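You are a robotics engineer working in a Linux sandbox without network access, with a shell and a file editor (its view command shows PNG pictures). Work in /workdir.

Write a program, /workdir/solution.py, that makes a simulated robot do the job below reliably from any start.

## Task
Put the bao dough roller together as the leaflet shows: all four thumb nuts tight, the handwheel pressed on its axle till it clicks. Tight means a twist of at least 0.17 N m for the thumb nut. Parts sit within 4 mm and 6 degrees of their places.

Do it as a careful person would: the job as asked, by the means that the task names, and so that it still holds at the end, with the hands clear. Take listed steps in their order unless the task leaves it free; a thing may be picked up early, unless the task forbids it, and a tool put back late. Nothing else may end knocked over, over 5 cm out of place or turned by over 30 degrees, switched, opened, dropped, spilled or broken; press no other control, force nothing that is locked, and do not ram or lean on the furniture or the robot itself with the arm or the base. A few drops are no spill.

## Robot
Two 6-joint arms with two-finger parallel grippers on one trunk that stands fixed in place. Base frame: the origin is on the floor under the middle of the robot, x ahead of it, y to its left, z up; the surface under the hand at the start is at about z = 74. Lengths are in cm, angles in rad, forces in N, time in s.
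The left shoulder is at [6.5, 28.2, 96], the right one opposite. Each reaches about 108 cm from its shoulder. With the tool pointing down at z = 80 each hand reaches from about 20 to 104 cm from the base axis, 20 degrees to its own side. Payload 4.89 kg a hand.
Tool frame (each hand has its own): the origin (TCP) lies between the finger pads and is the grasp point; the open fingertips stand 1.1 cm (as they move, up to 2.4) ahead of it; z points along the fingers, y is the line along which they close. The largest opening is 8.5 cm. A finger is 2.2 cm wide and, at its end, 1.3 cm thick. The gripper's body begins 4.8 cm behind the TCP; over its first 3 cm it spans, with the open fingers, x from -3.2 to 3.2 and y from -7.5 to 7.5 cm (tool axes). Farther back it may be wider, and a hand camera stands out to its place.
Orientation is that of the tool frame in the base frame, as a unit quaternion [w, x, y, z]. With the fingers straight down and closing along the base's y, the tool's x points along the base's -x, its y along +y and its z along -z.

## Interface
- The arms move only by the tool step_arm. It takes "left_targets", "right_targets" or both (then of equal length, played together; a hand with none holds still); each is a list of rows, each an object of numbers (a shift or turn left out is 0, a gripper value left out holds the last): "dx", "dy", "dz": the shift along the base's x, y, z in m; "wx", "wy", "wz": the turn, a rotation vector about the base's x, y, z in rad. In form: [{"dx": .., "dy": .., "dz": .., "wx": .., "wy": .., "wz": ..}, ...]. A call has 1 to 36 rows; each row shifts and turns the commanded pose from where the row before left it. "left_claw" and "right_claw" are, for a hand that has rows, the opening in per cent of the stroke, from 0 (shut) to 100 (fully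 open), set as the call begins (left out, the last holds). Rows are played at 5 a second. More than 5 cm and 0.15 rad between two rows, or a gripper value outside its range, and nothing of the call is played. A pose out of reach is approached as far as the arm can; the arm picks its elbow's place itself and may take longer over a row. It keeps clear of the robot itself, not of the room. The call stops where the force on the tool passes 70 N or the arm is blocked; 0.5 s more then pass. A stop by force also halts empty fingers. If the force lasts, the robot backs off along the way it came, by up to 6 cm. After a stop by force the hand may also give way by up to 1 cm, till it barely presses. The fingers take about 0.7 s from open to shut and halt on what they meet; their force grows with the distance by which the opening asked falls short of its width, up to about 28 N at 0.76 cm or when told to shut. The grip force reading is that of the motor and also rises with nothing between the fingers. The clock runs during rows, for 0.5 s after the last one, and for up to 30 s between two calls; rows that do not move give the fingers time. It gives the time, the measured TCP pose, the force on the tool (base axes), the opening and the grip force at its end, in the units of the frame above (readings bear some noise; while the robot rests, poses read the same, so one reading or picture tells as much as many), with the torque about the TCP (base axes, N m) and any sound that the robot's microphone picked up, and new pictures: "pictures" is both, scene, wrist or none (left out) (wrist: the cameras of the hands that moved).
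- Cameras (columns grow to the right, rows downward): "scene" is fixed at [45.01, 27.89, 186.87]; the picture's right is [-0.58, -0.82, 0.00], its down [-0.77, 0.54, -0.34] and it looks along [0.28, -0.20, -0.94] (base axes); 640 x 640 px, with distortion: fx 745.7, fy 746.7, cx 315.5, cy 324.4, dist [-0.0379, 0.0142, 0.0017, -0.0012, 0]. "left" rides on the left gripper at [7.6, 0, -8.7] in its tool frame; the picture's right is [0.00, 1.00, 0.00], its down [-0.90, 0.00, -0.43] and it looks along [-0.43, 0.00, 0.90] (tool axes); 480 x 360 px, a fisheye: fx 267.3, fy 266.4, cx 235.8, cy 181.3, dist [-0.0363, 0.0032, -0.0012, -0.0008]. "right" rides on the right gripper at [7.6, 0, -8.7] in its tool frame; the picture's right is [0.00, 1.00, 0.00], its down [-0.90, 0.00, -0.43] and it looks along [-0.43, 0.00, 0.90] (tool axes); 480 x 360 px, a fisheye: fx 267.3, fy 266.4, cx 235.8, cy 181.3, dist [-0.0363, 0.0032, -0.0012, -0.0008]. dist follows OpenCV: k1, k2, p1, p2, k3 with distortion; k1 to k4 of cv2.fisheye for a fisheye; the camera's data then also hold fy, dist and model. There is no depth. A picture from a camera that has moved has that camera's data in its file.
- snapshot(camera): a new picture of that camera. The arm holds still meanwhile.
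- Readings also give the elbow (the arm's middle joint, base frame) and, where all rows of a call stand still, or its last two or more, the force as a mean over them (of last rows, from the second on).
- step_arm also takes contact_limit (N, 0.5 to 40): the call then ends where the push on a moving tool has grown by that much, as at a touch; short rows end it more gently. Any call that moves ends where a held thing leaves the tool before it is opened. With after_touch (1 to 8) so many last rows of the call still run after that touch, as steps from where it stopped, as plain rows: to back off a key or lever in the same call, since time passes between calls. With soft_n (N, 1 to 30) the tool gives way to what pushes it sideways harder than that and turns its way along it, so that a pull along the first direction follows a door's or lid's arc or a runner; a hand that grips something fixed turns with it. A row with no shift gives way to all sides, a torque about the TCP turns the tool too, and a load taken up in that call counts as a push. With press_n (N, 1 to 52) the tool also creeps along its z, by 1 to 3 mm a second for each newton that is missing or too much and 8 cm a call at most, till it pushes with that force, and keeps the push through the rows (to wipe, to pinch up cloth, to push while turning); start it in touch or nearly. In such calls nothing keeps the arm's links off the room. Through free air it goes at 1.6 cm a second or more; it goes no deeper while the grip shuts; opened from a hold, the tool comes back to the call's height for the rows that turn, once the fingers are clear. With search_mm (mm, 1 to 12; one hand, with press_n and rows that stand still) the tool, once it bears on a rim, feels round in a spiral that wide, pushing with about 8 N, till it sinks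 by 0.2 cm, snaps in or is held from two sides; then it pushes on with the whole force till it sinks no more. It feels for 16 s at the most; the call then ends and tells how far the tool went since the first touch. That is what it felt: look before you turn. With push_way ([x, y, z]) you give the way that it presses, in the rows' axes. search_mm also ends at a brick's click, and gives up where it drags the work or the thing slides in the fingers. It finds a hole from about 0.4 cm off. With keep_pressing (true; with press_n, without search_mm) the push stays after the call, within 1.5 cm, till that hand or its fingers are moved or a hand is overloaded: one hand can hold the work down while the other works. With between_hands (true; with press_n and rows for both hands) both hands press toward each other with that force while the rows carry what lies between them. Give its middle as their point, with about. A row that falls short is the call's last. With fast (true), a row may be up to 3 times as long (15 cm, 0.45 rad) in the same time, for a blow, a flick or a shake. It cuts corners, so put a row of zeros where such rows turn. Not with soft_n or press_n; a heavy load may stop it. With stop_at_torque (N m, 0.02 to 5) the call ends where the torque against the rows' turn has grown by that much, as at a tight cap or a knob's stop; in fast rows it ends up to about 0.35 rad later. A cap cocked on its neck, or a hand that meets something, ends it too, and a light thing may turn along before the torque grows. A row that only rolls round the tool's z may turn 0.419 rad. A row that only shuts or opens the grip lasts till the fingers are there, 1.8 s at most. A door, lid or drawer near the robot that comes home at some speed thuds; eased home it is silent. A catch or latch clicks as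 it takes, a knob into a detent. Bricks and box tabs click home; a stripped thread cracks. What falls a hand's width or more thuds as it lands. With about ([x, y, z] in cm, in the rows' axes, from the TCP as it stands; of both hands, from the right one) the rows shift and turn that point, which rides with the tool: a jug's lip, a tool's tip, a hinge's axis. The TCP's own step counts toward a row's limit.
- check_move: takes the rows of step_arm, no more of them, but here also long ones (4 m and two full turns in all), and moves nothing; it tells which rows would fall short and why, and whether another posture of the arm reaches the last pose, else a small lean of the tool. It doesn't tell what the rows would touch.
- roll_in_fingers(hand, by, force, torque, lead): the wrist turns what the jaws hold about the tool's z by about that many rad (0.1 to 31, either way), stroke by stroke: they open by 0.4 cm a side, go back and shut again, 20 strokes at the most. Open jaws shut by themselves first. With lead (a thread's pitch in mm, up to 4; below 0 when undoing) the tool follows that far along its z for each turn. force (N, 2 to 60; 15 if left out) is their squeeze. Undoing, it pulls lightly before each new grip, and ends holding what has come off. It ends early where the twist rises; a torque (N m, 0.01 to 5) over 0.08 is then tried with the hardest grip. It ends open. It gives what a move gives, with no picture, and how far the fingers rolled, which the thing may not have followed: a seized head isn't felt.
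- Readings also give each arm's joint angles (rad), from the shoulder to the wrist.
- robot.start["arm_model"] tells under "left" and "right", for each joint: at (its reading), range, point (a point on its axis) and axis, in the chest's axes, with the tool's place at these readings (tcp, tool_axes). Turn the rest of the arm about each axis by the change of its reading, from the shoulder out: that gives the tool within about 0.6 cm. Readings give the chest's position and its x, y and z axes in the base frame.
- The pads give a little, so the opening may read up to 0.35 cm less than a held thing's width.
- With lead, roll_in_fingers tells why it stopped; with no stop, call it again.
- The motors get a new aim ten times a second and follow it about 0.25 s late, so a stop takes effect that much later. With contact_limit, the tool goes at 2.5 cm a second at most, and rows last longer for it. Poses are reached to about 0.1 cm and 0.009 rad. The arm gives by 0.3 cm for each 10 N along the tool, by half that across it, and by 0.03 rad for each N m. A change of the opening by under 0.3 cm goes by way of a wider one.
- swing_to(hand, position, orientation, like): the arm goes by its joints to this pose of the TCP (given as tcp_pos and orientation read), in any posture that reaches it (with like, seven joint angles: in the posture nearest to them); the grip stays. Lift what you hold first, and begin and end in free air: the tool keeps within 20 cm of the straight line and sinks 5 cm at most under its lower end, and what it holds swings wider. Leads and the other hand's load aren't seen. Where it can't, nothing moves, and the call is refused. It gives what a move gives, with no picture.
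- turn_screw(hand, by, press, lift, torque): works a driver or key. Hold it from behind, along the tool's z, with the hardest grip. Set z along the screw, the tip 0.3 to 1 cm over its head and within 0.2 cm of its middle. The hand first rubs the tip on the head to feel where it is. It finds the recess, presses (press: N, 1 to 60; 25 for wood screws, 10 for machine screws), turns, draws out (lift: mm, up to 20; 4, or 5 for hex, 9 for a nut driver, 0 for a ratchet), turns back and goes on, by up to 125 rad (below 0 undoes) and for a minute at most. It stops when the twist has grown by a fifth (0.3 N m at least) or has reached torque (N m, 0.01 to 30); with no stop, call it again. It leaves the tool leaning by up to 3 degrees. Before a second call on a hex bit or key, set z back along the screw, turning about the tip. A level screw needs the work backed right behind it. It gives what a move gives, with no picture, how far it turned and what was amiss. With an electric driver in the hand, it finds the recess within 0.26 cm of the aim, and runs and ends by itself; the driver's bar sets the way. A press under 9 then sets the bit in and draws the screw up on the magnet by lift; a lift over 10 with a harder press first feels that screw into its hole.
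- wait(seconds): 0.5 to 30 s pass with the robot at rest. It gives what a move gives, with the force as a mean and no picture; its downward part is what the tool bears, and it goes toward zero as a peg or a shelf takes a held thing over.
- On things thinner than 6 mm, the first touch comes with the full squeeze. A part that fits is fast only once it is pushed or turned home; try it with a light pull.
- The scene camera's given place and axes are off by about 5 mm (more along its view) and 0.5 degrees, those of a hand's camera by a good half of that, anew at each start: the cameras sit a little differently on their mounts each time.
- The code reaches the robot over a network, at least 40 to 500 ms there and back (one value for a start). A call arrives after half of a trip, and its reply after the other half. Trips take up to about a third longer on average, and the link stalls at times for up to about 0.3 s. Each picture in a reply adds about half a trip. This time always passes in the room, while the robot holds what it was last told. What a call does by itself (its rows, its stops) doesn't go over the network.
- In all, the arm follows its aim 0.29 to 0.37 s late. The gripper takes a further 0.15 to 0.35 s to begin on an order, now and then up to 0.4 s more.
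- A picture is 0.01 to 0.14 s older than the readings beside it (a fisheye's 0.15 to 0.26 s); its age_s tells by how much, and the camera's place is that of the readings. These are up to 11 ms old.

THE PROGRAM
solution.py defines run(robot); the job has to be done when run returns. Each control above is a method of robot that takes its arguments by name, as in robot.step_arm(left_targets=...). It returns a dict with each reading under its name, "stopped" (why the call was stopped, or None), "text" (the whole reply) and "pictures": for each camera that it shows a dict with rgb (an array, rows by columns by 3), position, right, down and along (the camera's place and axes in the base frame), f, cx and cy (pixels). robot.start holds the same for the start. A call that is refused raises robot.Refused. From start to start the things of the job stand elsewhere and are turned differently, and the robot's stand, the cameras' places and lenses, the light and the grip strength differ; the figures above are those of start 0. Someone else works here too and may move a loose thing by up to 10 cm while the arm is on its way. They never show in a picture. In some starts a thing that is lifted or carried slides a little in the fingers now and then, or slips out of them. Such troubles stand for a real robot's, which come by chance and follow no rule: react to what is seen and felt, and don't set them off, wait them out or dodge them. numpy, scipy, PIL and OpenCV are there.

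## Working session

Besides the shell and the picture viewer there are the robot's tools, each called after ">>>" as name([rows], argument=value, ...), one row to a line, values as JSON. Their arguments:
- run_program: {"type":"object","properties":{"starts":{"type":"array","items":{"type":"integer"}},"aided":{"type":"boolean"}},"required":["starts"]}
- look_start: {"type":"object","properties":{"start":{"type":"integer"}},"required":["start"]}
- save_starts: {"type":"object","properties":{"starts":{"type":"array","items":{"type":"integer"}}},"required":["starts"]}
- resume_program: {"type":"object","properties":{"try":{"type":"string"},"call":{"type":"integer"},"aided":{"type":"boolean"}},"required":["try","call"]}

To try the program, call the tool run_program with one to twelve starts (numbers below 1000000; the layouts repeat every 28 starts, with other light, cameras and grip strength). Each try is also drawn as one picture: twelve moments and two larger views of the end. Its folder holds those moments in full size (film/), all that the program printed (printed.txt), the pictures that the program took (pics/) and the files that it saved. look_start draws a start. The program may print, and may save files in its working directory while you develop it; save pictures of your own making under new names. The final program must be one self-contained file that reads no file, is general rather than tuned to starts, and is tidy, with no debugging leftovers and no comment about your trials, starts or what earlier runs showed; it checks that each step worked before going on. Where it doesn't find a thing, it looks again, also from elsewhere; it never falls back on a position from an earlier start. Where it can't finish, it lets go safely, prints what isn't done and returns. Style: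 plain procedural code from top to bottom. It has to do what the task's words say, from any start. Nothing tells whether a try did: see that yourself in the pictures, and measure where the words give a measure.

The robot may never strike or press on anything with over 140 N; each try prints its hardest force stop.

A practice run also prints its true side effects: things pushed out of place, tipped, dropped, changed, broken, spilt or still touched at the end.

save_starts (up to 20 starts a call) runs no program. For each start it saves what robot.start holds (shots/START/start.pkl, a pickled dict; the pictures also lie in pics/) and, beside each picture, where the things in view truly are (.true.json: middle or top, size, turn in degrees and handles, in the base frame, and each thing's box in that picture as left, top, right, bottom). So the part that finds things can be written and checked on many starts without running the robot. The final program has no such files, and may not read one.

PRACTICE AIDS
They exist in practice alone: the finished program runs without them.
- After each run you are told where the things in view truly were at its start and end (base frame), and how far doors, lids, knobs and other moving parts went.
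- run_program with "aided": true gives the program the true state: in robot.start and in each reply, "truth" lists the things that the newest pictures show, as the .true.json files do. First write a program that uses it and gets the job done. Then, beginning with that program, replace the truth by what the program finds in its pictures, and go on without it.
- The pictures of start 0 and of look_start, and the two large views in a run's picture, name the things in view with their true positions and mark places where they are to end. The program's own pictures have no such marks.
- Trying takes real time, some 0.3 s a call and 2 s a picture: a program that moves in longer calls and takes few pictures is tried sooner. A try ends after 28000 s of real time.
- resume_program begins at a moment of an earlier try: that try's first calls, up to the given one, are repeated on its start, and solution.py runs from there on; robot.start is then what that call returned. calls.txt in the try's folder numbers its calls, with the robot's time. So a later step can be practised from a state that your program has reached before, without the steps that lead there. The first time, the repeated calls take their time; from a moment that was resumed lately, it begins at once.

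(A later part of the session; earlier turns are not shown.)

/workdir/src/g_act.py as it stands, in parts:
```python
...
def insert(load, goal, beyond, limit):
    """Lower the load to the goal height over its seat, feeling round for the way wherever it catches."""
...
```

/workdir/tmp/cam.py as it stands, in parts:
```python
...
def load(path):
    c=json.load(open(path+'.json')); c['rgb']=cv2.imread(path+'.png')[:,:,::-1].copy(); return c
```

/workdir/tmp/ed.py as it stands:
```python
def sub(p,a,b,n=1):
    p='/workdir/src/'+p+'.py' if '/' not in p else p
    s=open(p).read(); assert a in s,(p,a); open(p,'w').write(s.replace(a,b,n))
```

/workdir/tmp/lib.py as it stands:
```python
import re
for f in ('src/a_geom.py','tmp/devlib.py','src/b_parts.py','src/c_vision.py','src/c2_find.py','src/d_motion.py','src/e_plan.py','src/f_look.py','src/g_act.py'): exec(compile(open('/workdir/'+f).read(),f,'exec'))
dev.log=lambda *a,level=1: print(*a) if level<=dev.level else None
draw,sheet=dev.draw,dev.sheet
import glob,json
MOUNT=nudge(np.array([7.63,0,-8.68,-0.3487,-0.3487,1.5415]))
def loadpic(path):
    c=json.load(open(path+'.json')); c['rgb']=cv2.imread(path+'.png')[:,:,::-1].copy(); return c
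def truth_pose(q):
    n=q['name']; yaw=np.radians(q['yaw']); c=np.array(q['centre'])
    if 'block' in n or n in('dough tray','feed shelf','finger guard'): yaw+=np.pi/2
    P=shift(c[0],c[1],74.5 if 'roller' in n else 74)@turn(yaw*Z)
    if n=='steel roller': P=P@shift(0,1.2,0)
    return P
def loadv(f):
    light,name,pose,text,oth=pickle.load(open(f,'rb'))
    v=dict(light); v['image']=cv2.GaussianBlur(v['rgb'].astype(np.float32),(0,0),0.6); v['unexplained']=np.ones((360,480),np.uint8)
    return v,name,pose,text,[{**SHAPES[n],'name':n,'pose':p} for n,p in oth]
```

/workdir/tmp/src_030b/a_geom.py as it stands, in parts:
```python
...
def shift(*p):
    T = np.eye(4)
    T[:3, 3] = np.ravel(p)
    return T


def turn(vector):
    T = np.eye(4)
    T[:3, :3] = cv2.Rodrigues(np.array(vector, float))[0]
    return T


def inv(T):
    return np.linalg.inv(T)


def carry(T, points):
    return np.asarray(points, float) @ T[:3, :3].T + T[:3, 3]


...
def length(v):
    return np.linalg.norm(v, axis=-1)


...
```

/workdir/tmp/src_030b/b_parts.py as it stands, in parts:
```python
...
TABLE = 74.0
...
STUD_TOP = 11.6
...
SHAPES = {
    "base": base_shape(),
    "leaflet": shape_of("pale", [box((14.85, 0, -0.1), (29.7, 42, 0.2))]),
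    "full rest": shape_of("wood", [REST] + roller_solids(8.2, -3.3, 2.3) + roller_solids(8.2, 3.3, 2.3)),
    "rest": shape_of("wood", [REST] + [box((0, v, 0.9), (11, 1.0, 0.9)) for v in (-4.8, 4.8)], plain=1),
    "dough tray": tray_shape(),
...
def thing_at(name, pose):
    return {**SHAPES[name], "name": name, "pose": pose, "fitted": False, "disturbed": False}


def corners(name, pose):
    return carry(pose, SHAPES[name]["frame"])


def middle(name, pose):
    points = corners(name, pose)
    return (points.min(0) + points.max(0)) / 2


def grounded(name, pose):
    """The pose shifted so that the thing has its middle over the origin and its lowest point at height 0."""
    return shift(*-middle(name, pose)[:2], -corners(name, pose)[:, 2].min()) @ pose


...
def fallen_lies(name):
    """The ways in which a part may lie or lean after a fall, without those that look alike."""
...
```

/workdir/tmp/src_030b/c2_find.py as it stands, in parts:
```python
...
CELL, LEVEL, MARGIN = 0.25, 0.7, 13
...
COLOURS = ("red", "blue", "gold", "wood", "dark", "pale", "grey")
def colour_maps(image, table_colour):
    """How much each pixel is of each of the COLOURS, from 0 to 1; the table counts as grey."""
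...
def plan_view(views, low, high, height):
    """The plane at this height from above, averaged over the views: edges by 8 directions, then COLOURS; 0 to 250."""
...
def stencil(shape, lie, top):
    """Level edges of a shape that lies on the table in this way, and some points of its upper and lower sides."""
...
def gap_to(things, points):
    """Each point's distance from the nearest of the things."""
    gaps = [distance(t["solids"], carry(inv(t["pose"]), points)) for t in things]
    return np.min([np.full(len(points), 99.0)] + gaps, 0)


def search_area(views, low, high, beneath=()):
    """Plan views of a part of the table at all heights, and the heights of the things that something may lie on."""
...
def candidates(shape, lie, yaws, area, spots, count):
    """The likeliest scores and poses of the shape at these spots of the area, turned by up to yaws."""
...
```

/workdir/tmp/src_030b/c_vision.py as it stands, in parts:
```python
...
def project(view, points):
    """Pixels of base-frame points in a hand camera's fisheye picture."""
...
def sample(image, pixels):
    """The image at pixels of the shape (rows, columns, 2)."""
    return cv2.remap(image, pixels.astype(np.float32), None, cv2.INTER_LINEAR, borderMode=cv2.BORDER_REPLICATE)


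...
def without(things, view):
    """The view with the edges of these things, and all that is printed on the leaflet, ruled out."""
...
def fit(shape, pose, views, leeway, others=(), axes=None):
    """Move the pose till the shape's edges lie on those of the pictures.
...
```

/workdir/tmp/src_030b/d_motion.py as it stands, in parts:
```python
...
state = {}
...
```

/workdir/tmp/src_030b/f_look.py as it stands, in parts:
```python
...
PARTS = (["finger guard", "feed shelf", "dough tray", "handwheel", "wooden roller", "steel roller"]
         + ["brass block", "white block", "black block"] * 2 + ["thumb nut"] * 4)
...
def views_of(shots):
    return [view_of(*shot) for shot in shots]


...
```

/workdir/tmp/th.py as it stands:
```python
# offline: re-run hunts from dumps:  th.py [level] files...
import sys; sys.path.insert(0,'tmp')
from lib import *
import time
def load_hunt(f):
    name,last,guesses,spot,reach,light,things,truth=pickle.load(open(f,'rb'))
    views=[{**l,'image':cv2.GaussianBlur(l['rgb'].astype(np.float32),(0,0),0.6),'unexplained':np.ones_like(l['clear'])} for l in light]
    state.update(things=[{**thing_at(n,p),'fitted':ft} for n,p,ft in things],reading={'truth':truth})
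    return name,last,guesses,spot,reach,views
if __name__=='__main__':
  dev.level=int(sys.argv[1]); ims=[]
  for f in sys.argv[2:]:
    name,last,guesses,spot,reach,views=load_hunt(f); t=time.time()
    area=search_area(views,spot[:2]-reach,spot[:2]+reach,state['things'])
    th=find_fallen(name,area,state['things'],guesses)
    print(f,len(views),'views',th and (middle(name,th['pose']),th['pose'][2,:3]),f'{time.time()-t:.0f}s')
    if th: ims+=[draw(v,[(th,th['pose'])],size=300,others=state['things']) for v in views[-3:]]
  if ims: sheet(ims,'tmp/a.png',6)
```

```bash
cd /workdir; cd tmp; python3 - <<'E'
from ed import sub
sub('c_vision','''    """The view with the edges of these things, and all that is printed on the leaflet, ruled out."""''',
'''    """The view with the edges of these things ruled out, and with them the leaflet's print and the nuts' knurls."""''')
sub('c_vision','''        if thing["name"] == "leaflet":
            rim = project(view, corners("leaflet", thing["pose"]))
            cv2.fillConvexPoly(unexplained, cv2.convexHull(rim.astype(np.int32)), 0)
            cv2.polylines(unexplained, [cv2.convexHull(rim.astype(np.int32))], True, 0, 30)
''','''        border = {"leaflet": 30, "thumb nut": 6}.get(thing["name"])
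        if border:
            hull = cv2.convexHull(project(view, corners(thing["name"], thing["pose"])).astype(np.int32))
            cv2.fillConvexPoly(unexplained, hull, 0)
            cv2.polylines(unexplained, [hull], True, 0, border)
''')
sub('c2_find','''    spots = np.stack(np.meshgrid(*(np.arange(low[k], high[k], 2 * CELL) for k in (0, 1)), TABLE), -1).reshape(-1, 3)
    return {"views": views, "corner": corner, "maps": maps, "ground": ground, "spots": spots}
''','''    grounds = [cv2.morphologyEx(ground, way, np.ones((5, 5))) for way in (cv2.MORPH_OPEN, cv2.MORPH_DILATE)]
    spots = np.stack(np.meshgrid(*(np.arange(low[k], high[k], 2 * CELL) for k in (0, 1)), TABLE), -1).reshape(-1, 3)
    return {"views": views, "corner": corner, "maps": maps, "grounds": grounds[:1 + bool(beneath)], "spots": spots}
''')
sub('c2_find','''    for yaw in np.linspace(-yaws, yaws, int(yaws * (3.2 * min(span, 12) + 2.5)) + 1):
''','''    for yaw, ground in product(np.linspace(-yaws, yaws, int(yaws * (3.2 * min(span, 12) + 2.5)) + 1), area["grounds"]):
''')
sub('c2_find','''        if area["ground"].any():
            rest = (area["ground"].take(''','''        if ground.any():
            rest = (ground.take(''')
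sub('c2_find','''def likeliest(name, poses, views, leeway, others):''','''def can_rest(name, pose, others):
    """Whether a thing at this pose would touch the table or one of the others without being sunk in them."""
    points = corners(name, pose) + 0.25 * Z
    gaps, low = gap_to(others, points), points[:, 2].min() - TABLE
    return low > -0.2 and np.mean(gaps == 0) < 0.25 and (
        min(low, gaps.min()) < 0.9
        or any(gap_to([thing_at(name, pose)], corners(t["name"], t["pose"])).min() < 0.7 for t in others))


def likeliest(name, poses, views, leeway, others):''')
sub('c2_find','''        points = corners(name, pose) + 0.25 * Z
        if points[:, 2].min() < TABLE - 0.2 or np.mean(gap_to(others, points) == 0) > 0.25:
            support = 0
''','''        support *= can_rest(name, pose, others)
''')
E
cd ..; (python3 tmp/th.py 2 runs/030_start43/h0369.pkl > tmp/o1.txt 2>&1 & python3 tmp/th.py 2 runs/030_start49/h0176.pkl runs/030_start52/h0140.pkl > tmp/o2.txt 2>&1; wait); cut -c1-130 tmp/o1.txt; cut -c1-130 tmp/o2.txt
```

```text
      tried finger guard [75.205  2.102 88.391] [0.012 0.03  0.999] 0.0 438 -153
      tried finger guard [75.314  2.168 87.372] [0.015 0.041 0.999] 0.0 491 -172
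      tried finger guard [75.153  2.037 86.745] [ 0.025 -0.024  0.999] 0.07 502 -140
      tried finger guard [74.827  1.909 85.61 ] [-0.003 -0.081  0.997] 0.11 440 -107
      tried finger guard [74.813  2.175 84.643] [0.074 0.008 0.997] 0.15 397 -79
      tried finger guard [75.212  2.082 84.358] [ 0.008 -0.034  0.999] 0.15 421 -85
      tried finger guard [75.18   2.    83.467] [ 0.032 -0.007  0.999] 0.11 295 -71
      tried finger guard [75.121  2.235 82.982] [ 0.031 -0.     1.   ] 0.12 310 -72
      tried finger guard [74.441  1.776 82.112] [0.002 0.023 1.   ] 0.0 255 -89
      tried finger guard [75.179  2.045 81.184] [ 0.056 -0.021  0.998] 0.0 162 -57
      tried finger guard [75.153  2.007 80.442] [ 0.042 -0.031  0.999] 0.0 211 -74
      tried finger guard [75.211  1.916 79.63 ] [ 0.023 -0.006  1.   ] 0.13 101 -22
      tried finger guard [74.684  1.765 78.719] [-0.002 -0.057  0.998] 0.0 136 -48
      tried finger guard [75.106  1.87  77.925] [ 0.032 -0.042  0.999] 0.0 89 -31
      tried finger guard [74.731  2.046 77.181] [0.015 0.007 1.   ] 0.0 122 -43
      tried finger guard [74.781  2.05  76.366] [0.012 0.015 1.   ] 0.0 119 -42
      tried finger guard [74.391  2.004 75.656] [-0.015  0.001  1.   ] 0.46 94 10
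      tried finger guard [74.68   1.959 74.88 ] [-0.  0.  1.] 0.0 0 0
      tried finger guard [66.544  1.117 85.893] [-0.709  0.699 -0.095] 0.1 475 -119
      tried finger guard [65.87   0.564 85.613] [-0.722 -0.689 -0.063] 0.13 502 -112
      tried finger guard [66.183  2.658 85.443] [-0.712  0.7    0.065] 0.12 508 -116
      tried finger guard [ 78.431 -10.533  82.058] [-0.001  1.    -0.015] 0.03 419 -132
      tried finger guard [66.145  1.752 85.317] [-0.714 -0.691  0.108] 0.11 475 -115
      tried finger guard [64.444  2.479 81.962] [-0.057  0.998  0.037] 0.08 394 -107
      tried finger guard [60.792 -5.011 82.351] [-0.292  0.927 -0.237] 0.08 545 -150
      tried finger guard [63.679 -4.709 82.5  ] [-0.372  0.874 -0.312] 0.1 473 -120
      tried finger guard [60.875  1.001 82.302] [-0.328 -0.878 -0.347] 0.1 222 -56
      tried finger guard [ 76.295 -10.453  81.452] [-0.377  0.801 -0.465] 0.08 533 -145
      tried finger guard [ 65.852 -12.58   81.765] [-0.281  0.784 -0.554] 0.25 425 -41
      tried finger guard [ 75.301 -10.73   81.549] [-0.743  0.656 -0.129] 0.09 613 -159
      tried finger guard [61.059 -0.104 82.19 ] [-0.375 -0.871 -0.317] 0.06 235 -68
      tried finger guard [60.69  -1.679 81.828] [ 0.061  0.971 -0.23 ] 0.19 344 -55
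      tried finger guard [77.219 -7.371 82.182] [ 0.005  0.95  -0.312] 0.14 346 -72
      tried finger guard [66.508  0.036 85.966] [-0.051  0.827 -0.559] 0.1 279 -70
      tried finger guard [67.717 -9.044 81.748] [ 0.004  0.788 -0.616] 0.07 395 -110
      tried finger guard [72.817 -9.09  84.399] [-0.416 -0.904  0.097] 0.07 498 -138
      tried finger guard [64.699  2.379 82.635] [-0.47  -0.882 -0.029] 0.08 339 -90
      tried finger guard [ 75.199 -10.529  80.909] [-0.613  0.62  -0.49 ] 0.13 610 -135
      tried finger guard [ 75.782 -11.848  80.806] [-0.672 -0.598 -0.437] 0.09 512 -133
      tried finger guard [ 72.665 -10.12   82.442] [-0.605  0.75  -0.266] 0.13 550 -121
      tried finger guard [ 78.592 -11.046  82.642] [-0.384  0.922 -0.039] 0.07 444 -126
      tried finger guard [77.829 -9.245 82.682] [-0.396  0.914 -0.09 ] 0.07 476 -131
      tried finger guard [61.833  1.671 80.518] [-0.453 -0.545  0.706] 0.18 677 -115
      tried finger guard [ 68.19  -11.645  79.627] [-0.022  0.65  -0.759] 0.08 514 -138
      tried finger guard [ 76.418 -11.823  81.745] [-0.666 -0.713 -0.22 ] 0.08 544 -147
      tried finger guard [ 71.201 -12.256  79.654] [-0.002  0.651 -0.759] 0.19 496 -81
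      tried finger guard [61.466 -6.722 82.046] [-0.674 -0.683 -0.282] 0.14 455 -97
      tried finger guard [ 76.766 -11.012  81.923] [-0.701  0.678  0.223] 0.08 593 -161
      tried finger guard [74.392  2.06  75.652] [-0.015 -0.     1.   ] 0.54 97 18
      tried finger guard [74.745  2.022 75.649] [-0.006  0.004 -1.   ] 0.38 126 4
      tried finger guard [74.745  2.023 75.666] [ 0.006 -0.006 -1.   ] 0.38 126 4
      tried finger guard [74.389  2.057 75.653] [ 0.015 -0.     1.   ] 0.53 98 18
    fallen finger guard [74.392  2.06  75.652] up [-0.015 -0.     1.   ] 0.54 err [-0.6   4.76 -9.88] tilt 22
runs/030_start43/h0369.pkl 3 views (array([74.392,  2.06 , 75.652]), array([-0.015, -0.   ,  1.   ])) 32s
      tried feed shelf [66.652  6.598 87.962] [-0.055  0.007  0.998] 0.0 730 -255
      tried feed shelf [67.845  6.775 87.193] [0.081 0.029 0.996] 0.0 590 -206
      tried feed shelf [67.91   6.603 86.3  ] [ 0.024 -0.031  0.999] 0.1 701 -175
      tried feed shelf [68.034  7.244 85.55 ] [-0.037  0.019  0.999] 0.12 678 -157
      tried feed shelf [67.983  6.625 84.971] [0.036 0.043 0.998] 0.1 677 -168
      tried feed shelf [68.006  7.051 84.115] [0.025 0.033 0.999] 0.11 709 -168
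      tried feed shelf [67.982  7.419 83.46 ] [0.017 0.035 0.999] 0.08 654 -177
      tried feed shelf [68.043  7.243 82.367] [0.034 0.002 0.999] 0.1 647 -165
      tried feed shelf [68.03   6.6   81.481] [0.06  0.036 0.998] 0.14 655 -135
      tried feed shelf [68.046  6.691 80.65 ] [ 0.02  -0.078  0.997] 0.14 670 -139
      tried feed shelf [68.203  6.668 80.069] [0.04  0.001 0.999] 0.13 602 -135
      tried feed shelf [67.964  6.218 79.142] [ 0.008 -0.005  1.   ] 0.09 615 -160
      tried feed shelf [67.914  6.5   78.224] [-0.014 -0.014  1.   ] 0.15 542 -109
      tried feed shelf [67.859  6.673 77.42 ] [0.002 0.074 0.997] 0.18 562 -96
      tried feed shelf [66.755  6.776 76.645] [-0.023  0.04   0.999] 0.15 619 -121
      tried feed shelf [67.16   7.007 75.521] [-0.028  0.012  1.   ] 0.24 336 -35
      tried feed shelf [66.827  6.9   75.182] [-0.014  0.046  0.999] 0.0 263 -92
      tried feed shelf [59.097  5.811 78.631] [-0.002  0.772  0.636] 0.0 534 -187
      tried feed shelf [53.989  8.03  80.285] [0.014 0.999 0.041] 0.62 756 203
      tried feed shelf [59.07   7.654 78.721] [-0.049  0.776  0.629] 0.0 528 -185
      tried feed shelf [53.979  5.606 80.29 ] [-0.002  0.999  0.041] 0.61 768 196
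      tried feed shelf [58.615  4.41  79.071] [-0.039  0.675 -0.736] 0.13 782 -170
      tried feed shelf [58.459  6.349 78.813] [-0.026  0.67  -0.742] 0.16 698 -132
      tried feed shelf [58.332  5.273 79.419] [-0.283 -0.666 -0.69 ] 0.18 708 -118
      tried feed shelf [58.299  6.626 79.679] [-0.289 -0.705 -0.648] 0.17 736 -136
      tried feed shelf [53.858 10.058 80.912] [-0.393 -0.919 -0.04 ] 0.29 561 -32
      tried feed shelf [56.392  5.308 79.758] [-0.311  0.552 -0.774] 0.26 886 -81
      tried feed shelf [69.175  7.326 84.53 ] [-0.687  0.72  -0.094] 0.12 627 -142
      tried feed shelf [53.945  4.028 80.819] [-0.376  0.926 -0.022] 0.24 521 -57
      tried feed shelf [58.697  8.157 79.692] [-0.395  0.576 -0.715] 0.14 745 -154
      tried feed shelf [53.807  5.314 80.48 ] [-0.267 -0.963 -0.025] 0.33 573 -11
      tried feed shelf [53.926  5.714 80.62 ] [-0.397  0.918 -0.02 ] 0.32 546 -15
      tried feed shelf [59.427  3.532 79.713] [-0.337  0.686  0.645] 0.13 640 -142
      tried feed shelf [57.302  6.552 80.263] [-0.018  0.848 -0.529] 0.37 829 17
      tried feed shelf [57.403  8.068 80.44 ] [ 0.044  0.848 -0.528] 0.0 796 -279
      tried feed shelf [58.264  5.623 79.539] [-0.29  -0.707  0.645] 0.13 702 -154
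      tried feed shelf [57.444  2.92  79.777] [-0.376  0.594  0.711] 0.13 679 -147
      tried feed shelf [56.805  6.161 79.48 ] [0.005 0.849 0.529] 0.58 1104 254
      tried feed shelf [57.582  5.832 80.748] [-0.292  0.8   -0.525] 0.37 821 20
      tried feed shelf [57.6    7.805 80.742] [-0.251  0.811 -0.529] 0.36 796 8
      tried feed shelf [58.36   4.136 79.309] [-0.385 -0.629  0.675] 0.0 662 -232
      tried feed shelf [59.807 -6.838 80.408] [-1.     0.02  -0.018] 0.14 810 -169
      tried feed shelf [70.304  7.716 84.123] [-0.667  0.745 -0.035] 0.24 688 -72
      tried feed shelf [60.639  5.307 80.254] [ 0.026  0.961 -0.276] 0.15 657 -133
      tried feed shelf [53.87   4.699 77.894] [-0.999  0.01   0.042] 0.52 972 170
      tried feed shelf [72.693  9.627 81.378] [-0.7    0.68  -0.216] 0.14 528 -110
      tried feed shelf [56.798  7.306 79.513] [0.006 0.851 0.525] 0.58 1087 254
      tried feed shelf [56.803  6.186 79.476] [0.005 0.849 0.529] 0.59 1100 267
      tried feed shelf [56.806  6.179 79.486] [ 0.006 -0.849 -0.528] 0.35 812 2
      tried feed shelf [56.805  6.194 79.501] [-0.008  0.85  -0.527] 0.36 808 9
      tried feed shelf [56.803  6.181 79.476] [-0.005 -0.849  0.529] 0.59 1100 265
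    fallen feed shelf [56.803  6.186 79.476] up [0.005 0.849 0.529] 0.59 err [-14.2   -2.71  -1.42] tilt 52
runs/030_start49/h0176.pkl 3 views (array([56.803,  6.186, 79.64 ]), array([0.005, 0.849, 0.529])) 37s
      tried feed shelf [73.382  3.832 88.251] [-0.004 -0.031  1.   ] 0.0 495 -173
      tried feed shelf [73.833  4.307 87.428] [ 0.032 -0.     0.999] 0.0 517 -181
      tried feed shelf [73.332  3.775 86.019] [-0.067 -0.083  0.994] 0.11 587 -139
      tried feed shelf [73.285  3.588 85.654] [-0.09  -0.025  0.996] 0.13 618 -138
      tried feed shelf [73.306  3.491 85.286] [-0.033 -0.054  0.998] 0.12 591 -134
      tried feed shelf [73.125  3.822 84.109] [-0.013 -0.034  0.999] 0.09 649 -168
      tried feed shelf [74.284  4.046 83.163] [ 0.066 -0.009  0.998] 0.14 673 -141
      tried feed shelf [74.153  3.53  82.529] [0.091 0.018 0.996] 0.09 540 -139
      tried feed shelf [73.87   3.208 81.754] [0.021 0.044 0.999] 0.16 575 -108
      tried feed shelf [73.8    3.445 80.762] [-0.019 -0.074  0.997] 0.11 619 -146
      tried feed shelf [73.449  3.484 79.933] [0.023 0.01  1.   ] 0.14 547 -117
      tried feed shelf [73.439  3.835 79.257] [-0.019 -0.012  1.   ] 0.18 653 -111
      tried feed shelf [73.205  3.645 78.215] [-0.     0.019  1.   ] 0.15 499 -99
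      tried feed shelf [73.306  4.431 77.56 ] [-0.046 -0.034  0.998] 0.14 734 -154
      tried feed shelf [72.816  4.23  76.353] [-0.028 -0.035  0.999] 0.18 642 -108
      tried feed shelf [73.442  4.759 75.505] [-0.027  0.013  1.   ] 0.12 591 -137
      tried feed shelf [73.49   4.424 74.883] [ 0.027 -0.099  0.995] 0.0 263 -92
      tried feed shelf [62.456  3.915 82.781] [-0.626 -0.469  0.623] 0.17 597 -109
      tried feed shelf [61.4    3.631 80.462] [-0.011  0.728  0.685] 0.28 507 -36
      tried feed shelf [59.007  4.639 79.942] [-0.024  0.996  0.085] 0.63 720 205
      tried feed shelf [65.919  1.455 80.354] [-0.005  0.977 -0.211] 0.13 570 -125
      tried feed shelf [59.239  2.739 80.383] [0.004 0.997 0.075] 0.61 686 179
      tried feed shelf [63.534  4.166 80.76 ] [-0.593  0.404 -0.697] 0.16 628 -118
      tried feed shelf [66.471  2.658 81.381] [-0.999 -0.032 -0.033] 0.17 618 -112
      tried feed shelf [61.338  2.178 79.343] [-0.356 -0.651  0.67 ] 0.0 602 -211
      tried feed shelf [61.804  4.623 79.624] [-0.306 -0.555 -0.774] 0.19 692 -111
      tried feed shelf [62.516  3.155 82.021] [-0.648 -0.004  0.762] 0.0 601 -210
      tried feed shelf [61.943  2.329 79.603] [-0.296  0.591 -0.75 ] 0.18 724 -125
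      tried feed shelf [65.044  3.393 81.427] [-1.    -0.019 -0.019] 0.16 658 -123
      tried feed shelf [63.047  0.62  79.637] [-0.012  0.656  0.755] 0.19 627 -99
      tried feed shelf [66.169  2.864 80.186] [-0.027  0.97  -0.243] 0.33 500 -10
      tried feed shelf [63.399  1.839 80.618] [-0.593  0.462 -0.659] 0.2 677 -101
      tried feed shelf [63.179  3.71  79.659] [-0.743 -0.082 -0.664] 0.19 778 -123
      tried feed shelf [62.663  2.043 81.157] [-0.565 -0.268  0.781] 0.2 565 -83
      tried feed shelf [63.78  -0.531 78.559] [ 0.036  0.741 -0.671] 0.0 583 -204
      tried feed shelf [61.824 -0.304 79.442] [-0.279  0.564 -0.777] 0.16 705 -131
      tried feed shelf [61.915  3.034 79.61 ] [-0.287 -0.58  -0.763] 0.23 725 -88
      tried feed shelf [63.87   1.952 78.1  ] [-0.035  0.723 -0.69 ] 0.0 572 -200
      tried feed shelf [63.5    2.454 80.026] [ 0.056  0.886 -0.459] 0.3 534 -27
      tried feed shelf [61.251  3.489 79.634] [-0.31   0.629  0.712] 0.2 513 -78
      tried feed shelf [61.347 -0.285 80.232] [-0.297 -0.69   0.66 ] 0.2 535 -82
      tried feed shelf [60.543  0.586 83.977] [-0.372  0.924 -0.082] 0.22 609 -80
      tried feed shelf [64.429  1.51  79.598] [-0.753  0.009 -0.658] 0.2 789 -115
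      tried feed shelf [59.193  3.442 80.862] [-0.359 -0.93   0.084] 0.34 692 -4
      tried feed shelf [63.367  4.101 79.841] [-0.621 -0.415 -0.665] 0.2 907 -132
      tried feed shelf [59.101  3.594 81.035] [-0.365  0.927 -0.085] 0.4 566 26
      tried feed shelf [59.297  2.033 81.143] [-0.394 -0.916 -0.075] 0.32 571 -16
      tried feed shelf [59.006  4.705 79.939] [-0.035  0.996  0.085] 0.64 715 207
      tried feed shelf [59.007  4.511 79.915] [-0.005 -0.996 -0.086] 0.5 492 76
      tried feed shelf [59.007  4.511 79.914] [ 0.005  0.996 -0.086] 0.5 492 76
      tried feed shelf [59.006  4.707 79.938] [ 0.036 -0.996  0.085] 0.64 715 207
    fallen feed shelf [59.006  4.707 79.938] up [ 0.036 -0.996  0.085] 0.64 err [-20.09  -2.89   1.54] tilt 90
runs/030_start52/h0140.pkl 3 views (array([59.006,  4.707, 80.183]), array([ 0.036, -0.996,  0.085])) 42s
```

View /workdir/tmp/a.png

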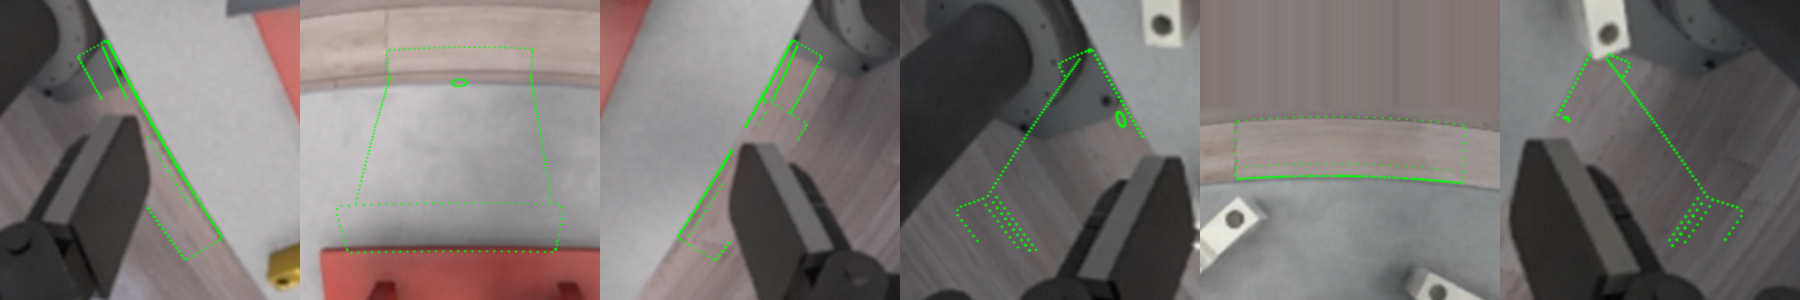

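```bash
cd /workdir; cd tmp; python3 - <<'E'
from ed import sub
sub('c_vision','''    return np.delete(edges, np.flatnonzero(crease)[crowded | (edges[crease, 6] > 1)], 0)
''','''    keep = np.delete(np.arange(len(edges)), np.flatnonzero(crease)[crowded | (edges[crease, 6] > 1)])
    return edges[keep[np.unique(pixels[keep] // 2.5 @ [1, 1000], return_index=True)[1]]]
''')
sub('c_vision','''    """The shape's edge samples that the view should show, without creases that are round or crowd a contour."""''',
'''    """The shape's edge samples that the view should show, thinned out, less creases that are round or crowd a contour."""''')
E
cd ..; cat > tmp/t21.py <<'E'
# true pose of a fallen thing by brute force round the true centre
import sys; sys.path.insert(0,'tmp')
from th import *
cv2.setNumThreads(1)
for f in sys.argv[1:]:
    name,last,guesses,spot,reach,views=load_hunt(f)
    q=[q for q in state['reading']['truth'] if q['name']==name][0]
    views=[without(state['things'],v) for v in views]
    c0=middle(name,np.eye(4)); res=[]
    for head in np.arange(0,360,30):
      for yaw in (0,90,-20,20):
        R=turn(np.radians(q['tilt'])*np.array([np.cos(np.radians(head)),np.sin(np.radians(head)),0]))@turn(np.radians(q['yaw']+90+yaw)*Z)
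        P=shift(q['centre'])@R@shift(-c0)
        z=corners(name,P)[:,2]
        if abs(z.min()-q['foot_top_z'][0])>1.2: continue
        p,s=fit(SHAPES[name],P,views,(.3,.3,.3,.15,.15,.15),state['things'],shift(middle(name,P)))
        res.append((s,p))
    s,p=max(res,key=lambda r:r[0]); print(f,s,middle(name,p),p[2,:3],len(res),can_rest(name,p,state['things']))
    pickle.dump(p,open(f[:-4]+'.true','wb'))
E
(python3 tmp/t21.py runs/030_start43/h0369.pkl > tmp/o1.txt 2>&1 & python3 tmp/t21.py runs/030_start49/h0176.pkl runs/030_start52/h0140.pkl > tmp/o2.txt 2>&1; wait); cat tmp/o1.txt tmp/o2.txt
```

```text
runs/030_start43/h0369.pkl 0.5462974365273949 [75.308 -2.8   85.084] [-0.319  0.207  0.925] 46 True
runs/030_start49/h0176.pkl 0.7638415229528246 [70.969  8.909 80.929] [-0.52  -0.599  0.609] 38 True
runs/030_start52/h0140.pkl 0.5965135242062031 [79.087  7.694 77.996] [ 1.    -0.006 -0.017] 4 True
```

```bash
cd /workdir; cat > tmp/t22.py <<'E'
# rank of the true pose among the candidates
import sys; sys.path.insert(0,'tmp')
from th import *
cv2.setNumThreads(1)
for f in sys.argv[1:]:
    name,last,guesses,spot,reach,views=load_hunt(f); T=pickle.load(open(f[:-4]+'.true','rb')); t=time.time()
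    area=search_area(views,spot[:2]-reach,spot[:2]+reach,state['things'])
    found=sorted([c for lie in fallen_lies(name) for c in candidates(SHAPES[name],lie,np.pi,area,area['spots'],2)],key=lambda c:-c[0])
    print(f,len(found),'top',[round(c[0],2) for c in found[:30:3]],f'{time.time()-t:.0f}s')
    def d(p): return min(length(corners(name,p@turn(a*Z))-corners(name,T)).max() for a in (0,np.pi))
    for k in sorted(range(len(found)),key=lambda k:d(found[k][1]))[:4]: print('   rank',k,'score',round(found[k][0],2),'d',round(d(found[k][1]),1),middle(name,found[k][1])-middle(name,T))
    # score of the true lie at its true place
    lie=grounded(name,T); pts,nor,up,lo,span=stencil(SHAPES[name],lie,12.4); off=(T@inv(lie))[:3,3]
    idx=lambda p:((p+off-area['corner'])/[CELL,CELL,LEVEL]).round().astype(int).T
    r,c,l=idx(up); col=area['maps'][l,r,c,8+COLOURS.index(SHAPES[name]['colour'])].mean()/250
    g=[(gr[r,c]-lo[:,2]).max() for gr in area['grounds']]
    r,c,l=idx(pts); e=area['maps'][l,r,c,(nor*8/np.pi).round().astype(int)%8].mean()/250
    print('   true: colour',round(col,2),'edges',round(e,2),len(pts),'rest',off[2]-TABLE,'est',g)
E
(python3 tmp/t22.py runs/030_start43/h0369.pkl > tmp/o1.txt 2>&1 & python3 tmp/t22.py runs/030_start49/h0176.pkl runs/030_start52/h0140.pkl > tmp/o2.txt 2>&1; wait); cat tmp/o1.txt tmp/o2.txt
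```

```text
runs/030_start43/h0369.pkl 132 top [np.float64(0.76), np.float64(0.65), np.float64(0.6), np.float64(0.54), np.float64(0.53), np.float64(0.51), np.float64(0.49), np.float64(0.48), np.float64(0.48), np.float64(0.45)] 58s
   rank 81 score 0.29 d 2.5 [-0.128  0.259  0.139]
   rank 103 score 0.26 d 2.5 [ 0.872 -0.241  0.286]
   rank 105 score 0.26 d 3.7 [ 0.872  0.259 -0.256]
   rank 108 score 0.25 d 4.1 [-0.628 -0.241 -0.106]
   true: colour 0.37 edges 0.59 104 rest 8.217650939857108 est [np.float64(8.194158554077175), np.float64(9.39919872283938)]
runs/030_start49/h0176.pkl 132 top [np.float64(0.8), np.float64(0.79), np.float64(0.77), np.float64(0.72), np.float64(0.7), np.float64(0.68), np.float64(0.67), np.float64(0.65), np.float64(0.64), np.float64(0.64)] 62s
   rank 38 score 0.62 d 1.4 [ 0.028  0.083 -0.613]
   rank 103 score 0.5 d 3.4 [ 0.03   0.084 -0.662]
   rank 55 score 0.59 d 3.5 [ 0.033  0.584 -1.444]
   rank 116 score 0.42 d 5.0 [ 1.03   1.084 -1.562]
   true: colour 0.81 edges 0.88 10 rest 0.9174829932746462 est [np.float64(0.5000731945038126), np.float64(0.5000731945038126)]
runs/030_start52/h0140.pkl 132 top [np.float64(0.8), np.float64(0.77), np.float64(0.76), np.float64(0.74), np.float64(0.74), np.float64(0.73), np.float64(0.72), np.float64(0.7), np.float64(0.7), np.float64(0.69)] 74s
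   rank 87 score 0.59 d 10.2 [-3.016  3.748  1.71 ]
   rank 74 score 0.6 d 13.6 [-8.512  0.747  3.537]
   rank 82 score 0.59 d 13.6 [-8.018  2.252  4.57 ]
   rank 61 score 0.61 d 14.7 [-10.516   2.751   5.62 ]
   true: colour 0.64 edges 0.89 67 rest 0.3468486826635484 est [np.float64(0.6497339248657514), np.float64(0.6497339248657514)]
```

```bash
cd /workdir; cd tmp; python3 - <<'E'
from ed import sub
sub('c2_find','''(np.abs(along[:, 2]) < 0.5) & (points[:, 2] < top)''','''(np.abs(along[:, 2]) < 0.9) & (points[:, 2] < top)''')
sub('c2_find','''    """Level edges of a shape that lies on the table in this way, and some points of its upper and lower sides."""''',
'''    """The edges from above of a shape that lies on the table in this way, and points of its upper and lower sides."""''')
sub('c2_find','''def plan_view(views, low, high, height):
    """The plane at this height from above, averaged over the views: edges by 8 directions, then COLOURS; 0 to 250."""''','''def plan_view(views, low, high, height, doubt):
    """The plane at this height from above, averaged over the views: edges by 8 directions, then COLOURS; 0 to 250.

    doubt: the weight of seeing nothing, which dims what only a slanting view shows.
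    """''')
sub('c2_find','''1), 0.02, np.float32)''','''1), doubt, np.float32)''')
sub('c2_find','''    top = 7.5 + STUD_TOP * bool(beneath)
    maps = np.stack([plan_view(views, low - MARGIN, high + MARGIN, height) for height in np.arange(0, top, LEVEL)])
''','''    top, doubt = (7.5 + STUD_TOP, 0.25) if beneath else (7.5, 0.02)
    maps = np.stack([plan_view(views, low - MARGIN, high + MARGIN, z, doubt) for z in np.arange(0, top, LEVEL)])
''')
E
cd ..; (python3 tmp/t22.py runs/030_start43/h0369.pkl > tmp/o1.txt 2>&1 & python3 tmp/t22.py runs/030_start49/h0176.pkl runs/030_start52/h0140.pkl > tmp/o2.txt 2>&1; wait); cat tmp/o1.txt tmp/o2.txt | sed 's/np.float64//g'
```

```text
runs/030_start43/h0369.pkl 132 top [(0.43), (0.33), (0.31), (0.28), (0.27), (0.26), (0.25), (0.24), (0.23), (0.21)] 42s
   rank 117 score 0.14 d 2.5 [-0.128  0.259  0.139]
   rank 85 score 0.16 d 2.5 [ 0.872 -0.241  0.286]
   rank 102 score 0.15 d 2.6 [0.372 0.259 0.944]
   rank 108 score 0.15 d 7.8 [-0.628 -0.241 -1.039]
   true: colour 0.28 edges 0.46 104 rest 8.217650939857108 est [(8.194158554077175), (9.39919872283938)]
runs/030_start49/h0176.pkl 132 top [(0.53), (0.49), (0.48), (0.44), (0.44), (0.43), (0.41), (0.41), (0.4), (0.39)] 46s
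   rank 6 score 0.48 d 1.3 [ 0.029  0.083 -0.613]
   rank 23 score 0.4 d 2.3 [ 0.029  0.584 -1.319]
   rank 82 score 0.33 d 2.4 [ 1.029 -0.416 -1.319]
   rank 36 score 0.37 d 2.6 [ 0.032  1.584 -0.613]
   true: colour 0.73 edges 0.67 108 rest 0.9174829932746462 est [(0.35007319450381225), (0.35007319450381225)]
runs/030_start52/h0140.pkl 132 top [(0.52), (0.5), (0.49), (0.47), (0.47), (0.44), (0.42), (0.41), (0.4), (0.39)] 48s
   rank 111 score 0.32 d 11.6 [-5.016  3.252  1.327]
   rank 51 score 0.36 d 16.6 [-12.014  -3.251   1.661]
   rank 10 score 0.47 d 17.1 [-11.516  -4.25   -0.26 ]
   rank 109 score 0.32 d 17.1 [-13.517  -1.251   4.177]
   true: colour 0.52 edges 0.71 67 rest 0.3468486826635484 est [(0.6497339248657514), (0.6497339248657514)]
```

```bash
cd /workdir; cd tmp; python3 - <<'E'
from ed import sub
sub('c2_find','''        weight = sample(view["clear"] * view["unexplained"], pixels)[..., None] * steep ** 4
''','''        usable = view["clear"] * view["unexplained"]
        weight = sample(usable, pixels)[..., None] * steep ** 4
''')
sub('c2_find','''        aligned = np.maximum((a * np.cos(angles) + b * np.sin(angles)) / size, 0) ** 2
''','''        aligned = np.maximum((a * np.cos(angles) + b * np.sin(angles)) / size, 0) ** 2
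        aligned *= sample(cv2.erode(usable, np.ones((7, 7))), pixels)[..., None]
''')
E
cd ..; (python3 tmp/t22.py runs/030_start43/h0369.pkl > tmp/o1.txt 2>&1 & python3 tmp/t22.py runs/030_start49/h0176.pkl runs/030_start52/h0140.pkl > tmp/o2.txt 2>&1; wait); cat tmp/o1.txt tmp/o2.txt | sed 's/np.float64//g'
python3 - <<'E'
import sys; sys.path.insert(0,'tmp')
from th import *
name,last,guesses,spot,reach,views=load_hunt('runs/030_start43/h0369.pkl'); T=pickle.load(open('runs/030_start43/h0369.true','rb'))
for v in views:
    P=carry(T,[(u,w,0.4) for u in (-2,2) for w in (-4,0,4)]); px=project(v,P)
    print(v['table colour'], sample(v['image'],px[None])[0].round().tolist(), colour_maps(sample(v['image'],px[None]),v['table colour'])[0,:,5])
E
```

```text
runs/030_start43/h0369.pkl 132 top [(0.43), (0.31), (0.3), (0.25), (0.24), (0.22), (0.21), (0.2), (0.2), (0.17)] 32s
   rank 103 score 0.12 d 1.8 [ 0.372 -0.241  0.286]
   rank 114 score 0.12 d 2.5 [-0.128  0.259  0.139]
   rank 87 score 0.13 d 4.1 [-0.628 -0.241 -0.106]
   rank 115 score 0.11 d 7.8 [-0.628 -0.241 -1.039]
   true: colour 0.28 edges 0.38 104 rest 8.217650939857108 est [(8.194158554077175), (9.39919872283938)]
runs/030_start49/h0176.pkl 132 top [(0.52), (0.49), (0.46), (0.44), (0.42), (0.41), (0.41), (0.4), (0.38), (0.37)] 35s
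   rank 15 score 0.41 d 1.3 [ 0.029  0.083 -0.613]
   rank 56 score 0.33 d 2.3 [ 0.029  0.584 -1.319]
   rank 72 score 0.31 d 2.6 [ 0.032  1.584 -0.613]
   rank 55 score 0.33 d 2.7 [ 0.529 -0.916 -0.426]
   true: colour 0.73 edges 0.59 108 rest 0.9174829932746462 est [(0.35007319450381225), (0.35007319450381225)]
runs/030_start52/h0140.pkl 132 top [(0.51), (0.47), (0.46), (0.44), (0.41), (0.4), (0.39), (0.38), (0.38), (0.36)] 22s
   rank 115 score 0.26 d 16.1 [-4.016  5.249  0.988]
   rank 88 score 0.28 d 16.7 [-3.014  9.251  0.988]
   rank 93 score 0.28 d 16.9 [-3.514  9.251  1.327]
   rank 113 score 0.26 d 17.4 [-4.01   8.75  -0.744]
   true: colour 0.52 edges 0.65 67 rest 0.3468486826635484 est [(0.6497339248657514), (0.6497339248657514)]
[232.484 229.081 225.145] [[254.0, 255.0, 249.0], [255.0, 255.0, 255.0], [254.0, 254.0, 254.0], [255.0, 254.0, 254.0], [255.0, 255.0, 255.0], [255.0, 254.0, 254.0]] [0.823 0.848 0.844 0.846 0.85  0.843]
[224.425 220.955 211.746] [[255.0, 255.0, 241.0], [254.0, 254.0, 254.0], [67.0, 62.0, 56.0], [199.0, 190.0, 171.0], [255.0, 255.0, 255.0], [255.0, 255.0, 255.0]] [0.931 0.986 0.    0.    0.993 0.993]
[219.498 216.464 210.336] [[172.0, 165.0, 146.0], [160.0, 151.0, 132.0], [254.0, 255.0, 241.0], [175.0, 166.0, 147.0], [165.0, 156.0, 137.0], [255.0, 255.0, 255.0]] [0.    0.    0.982 0.    0.    1.   ]
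```

```bash
cd /workdir; python3 - <<'E'
import sys; sys.path.insert(0,'tmp')
from th import *
f='runs/030_start52/h0140.pkl'
name,last,guesses,spot,reach,views=load_hunt(f)
area=search_area(views,spot[:2]-reach,spot[:2]+reach,state['things'])
M=area['maps']; ims=[cv2.resize(np.dstack([M[l,:,:,:8].max(-1)]*3),None,fx=1.5,fy=1.5) for l in (0,4,8,11)]+[cv2.resize(np.dstack([M[l,:,:,14]]*3),None,fx=1.5,fy=1.5) for l in (0,4,8,11)]
sheet(ims,'tmp/a.png',4)
found=sorted([c for lie in fallen_lies(name) for c in candidates(SHAPES[name],lie,np.pi,area,area['spots'],2)],key=lambda c:-c[0])
for s,p in found[:8]:
    lie=grounded(name,p); print(round(s,2),middle(name,p),p[2,:3],len(stencil(SHAPES[name],lie,12.4)[0]))
E
```

```text
0.51 [59.571  4.444 80.   ] [0. 1. 0.] 104
0.51 [59.571  1.444 80.   ] [0. 1. 0.] 104
0.47 [61.071  2.444 77.6  ] [-1.  0.  0.] 67
0.47 [59.573  3.945 80.921] [-0.383  0.924  0.   ] 83
0.46 [60.069  6.443 80.921] [-0.383  0.924  0.   ] 83
0.46 [59.573  1.943 80.921] [-0.383 -0.924  0.   ] 83
0.46 [59.571  1.444 81.5  ] [-1.  0.  0.] 67
0.46 [60.069  3.945 80.921] [-0.383 -0.924  0.   ] 83
```

View /workdir/tmp/a.png

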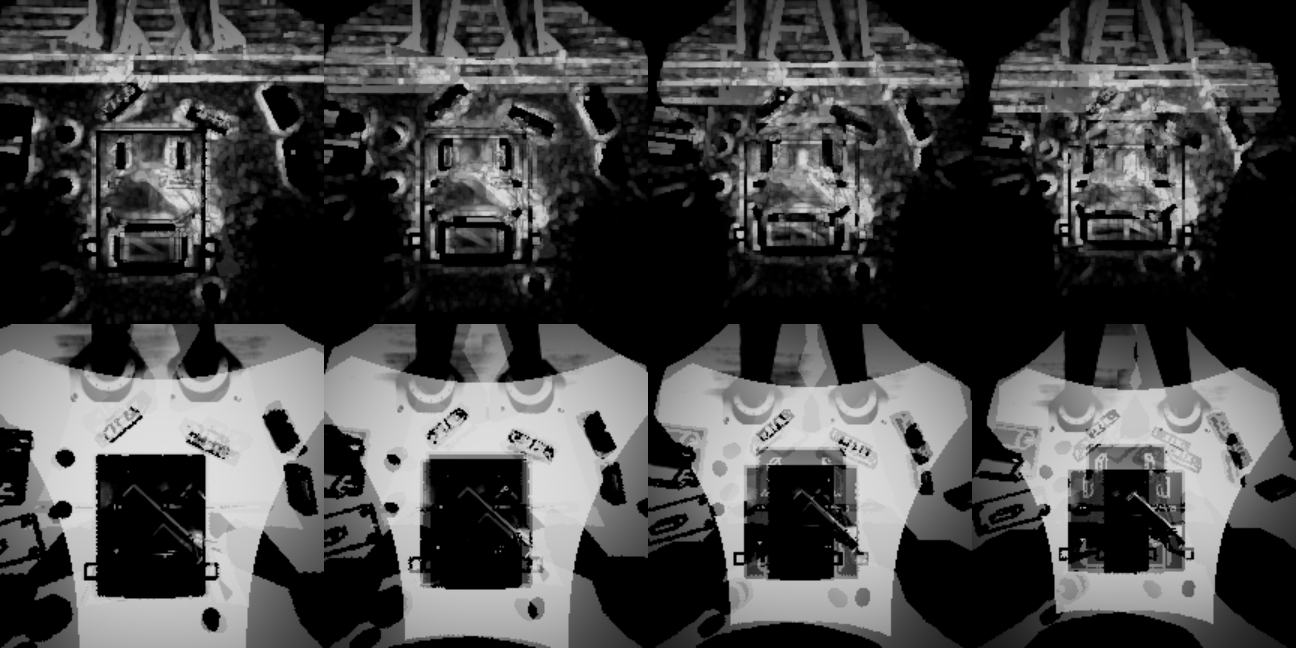

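```bash
cd /workdir; cat tmp/surv.py | head -30; cat > tmp/t23.py <<'E'
import sys; sys.path.insert(0,'tmp')
from lib import *
ims=[]
for f in sorted(glob.glob('runs/029_*/survey.pkl')):
    truth,shots=pickle.load(open(f,'rb'))
    state['mount']={'left':MOUNT,'right':MOUNT}
    views=views_of(shots)
    lo,hi=np.array([41.,-75]),np.array([135.,75])
    M=plan_view(views,lo,hi,0,0.02)
    prof=M[:110,100:500,4].mean(1); k=prof.argmax()
    xs=[q['centre'][0] for q in truth if q['name'] in PARTS]
    b=[q for q in truth if 'base' in q['name'] or 'frame' in q['name']]
    print(f,'edge',lo[0]+k*CELL,'peak',prof[k].round(),'second',np.delete(prof,range(k-5,k+6)).max().round(),'left/right',[lo[0]+CELL*M[:110,a:a+100,4].mean(1).argmax() for a in (100,400)],'parts x',min(xs),max(xs),[q['centre'] for q in b])
    ims.append(np.dstack([M[...,:8].max(-1)]*3))
sheet(ims[:4],'tmp/a.png',2)
print({q['name'] for q in truth})
E
python3 tmp/t23.py; grep -h calibrated runs/029_*/log.txt | grep left | cut -c1-70
```

```text
import sys,re,glob,numpy as np
for d in sys.argv[1:]:
    L=open(d+'/log.txt').read().splitlines()
    errs=[(np.linalg.norm([float(x) for x in re.search(r'err \[(.*?)\]',l).group(1).split()]),l.split('FINAL ')[1].split(' err')[0]) for l in L if 'FINAL' in l and 'err' in l]
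    print(d,[l.split('] ',1)[1] for l in L if 'MISSING' in l or 'TROUBLE' in l or 'stands' in l], [re.sub('np.float64','',l.split('wood ')[1])[:40] for l in L if '] wood' in l], [round(float(l.split()[-1]),2) for l in L if 'calibrated' in l], [(round(e,2),n) for e,n in sorted(errs)[-2:]])
runs/029_start12/survey.pkl edge 65.75 peak 75.0 second 66.0 left/right [np.float64(53.75), np.float64(63.75)] parts x 62.0 96.4 []
[   64.8 c17] calibrated left [74.507  2.032] [-0.  0.  0.] [-0.287 -0
[   65.2 c17] calibrated left [74.502  2.02 ] [0. 0. 0.] [ 0.038  0.12
[   62.0 c17] calibrated left [74.501 12.027] [ 0.  0. -0.] [-0.133 -0
[   62.1 c17] calibrated left [74.468 -2.98 ] [0.    0.    0.001] [-0.
[   64.7 c17] calibrated left [74.49   7.017] [-0.     0.    -0.001] [
[   65.0 c17] calibrated left [74.508 -2.986] [-0.  0. -0.] [0.082 0.0
[   64.3 c17] calibrated left [74.486  2.022] [-0.     0.    -0.001] [
[   68.4 c17] calibrated left [74.495  2.019] [-0.     0.     0.001] [Traceback (most recent call last):
  File "/workdir/tmp/t23.py", line 13, in <module>
    print(f,'edge',lo[0]+k*CELL,'peak',prof[k].round(),'second',np.delete(prof,range(k-5,k+6)).max().round(),'left/right',[lo[0]+CELL*M[:110,a:a+100,4].mean(1).argmax() for a in (100,400)],'parts x',min(xs),max(xs),[q['centre'] for q in b])
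                                                                ~~~~~~~~~^^^^^^^^^^^^^^^^^^^^^
    keep[obj,] = False
    ~~~~^^^^^^
IndexError: index 110 is out of bounds for axis 0 with size 110
```

View /workdir/tmp/a.png

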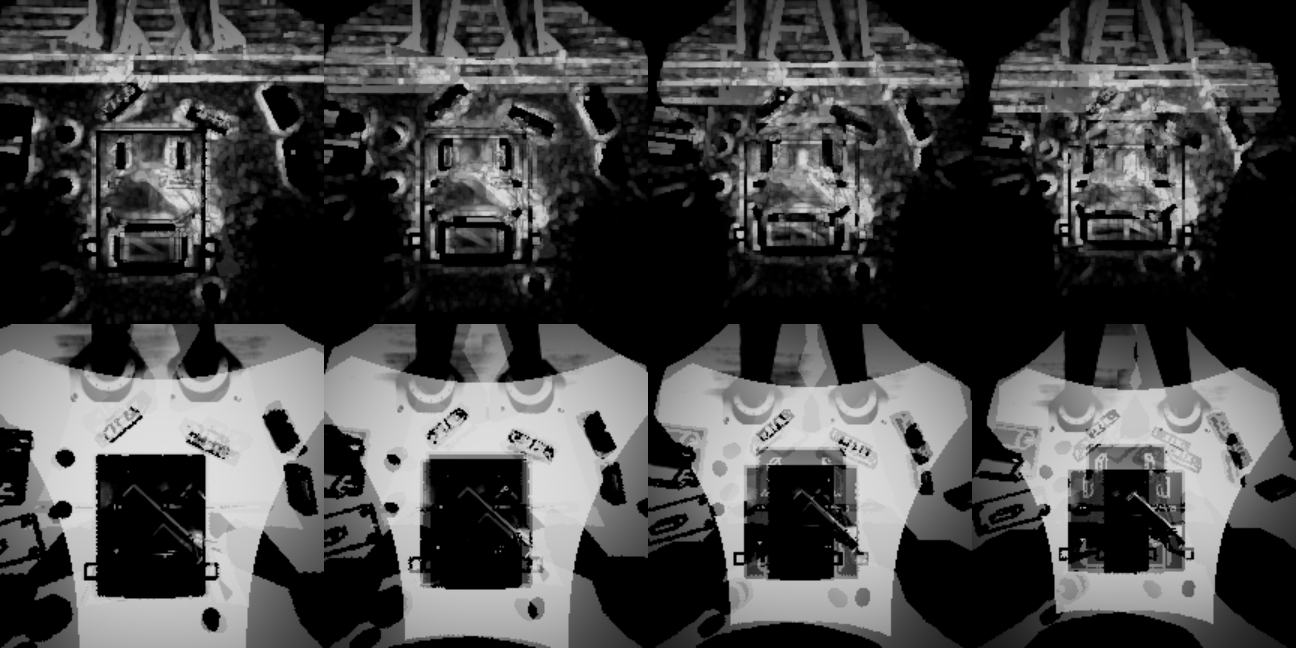

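```bash
cd /workdir; sed -i 's/,4\]\.mean/,0].mean/g; s/np.delete(prof,range(k-5,k+6))/np.delete(prof,range(k-5,min(k+6,110)))/' tmp/t23.py; python3 tmp/t23.py | sed 's/np.float64//g'; ls shots/0 shots/0/pics; grep -h "calibrated left" runs/0[23]*/log.txt | awk '{print $5,$6,$7}' | cut -c1-12 | sort | uniq -c | awk '{print $2,$3,$4}' | cut -c1-6 | sort | uniq -c; grep -n "def " tmp/cam.py
```

```text
runs/029_start12/survey.pkl edge 54.5 peak 218.0 second 188.0 left/right [(54.5), (52.25)] parts x 62.0 96.4 []
runs/029_start30/survey.pkl edge 54.75 peak 240.0 second 185.0 left/right [(54.75), (54.75)] parts x 59.1 96.2 []
runs/029_start32/survey.pkl edge 54.75 peak 205.0 second 168.0 left/right [(54.25), (55.0)] parts x 58.9 94.9 []
runs/029_start34/survey.pkl edge 54.25 peak 218.0 second 184.0 left/right [(54.5), (52.25)] parts x 60.4 98.7 []
runs/029_start36/survey.pkl edge 54.75 peak 226.0 second 191.0 left/right [(54.75), (55.0)] parts x 59.0 94.4 []
runs/029_start38/survey.pkl edge 52.25 peak 199.0 second 187.0 left/right [(52.25), (52.25)] parts x 60.1 94.5 []
runs/029_start39/survey.pkl edge 54.5 peak 240.0 second 190.0 left/right [(54.5), (54.75)] parts x 58.9 104.4 []
runs/029_start42/survey.pkl edge 54.5 peak 218.0 second 180.0 left/right [(54.75), (52.25)] parts x 63.5 96.6 []
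{'finger guard', 'feed shelf', 'dough tray', 'thumb nut', 'white block', 'wooden roller', 'handwheel', 'brass block', 'black block', 'steel roller'}
shots/0:
pics
start.pkl

shots/0/pics:
000_left.json
000_left.png
000_left.true.json
000_right.json
000_right.png
000_right.true.json
000_scene.json
000_scene.png
000_scene.true.json
     26 left [
2:def rays(cam, px):
8:def on_z(cam,px,z):
11:def project(cam,P):
23:def tri(cams,pxs):
28:def load(path):
```

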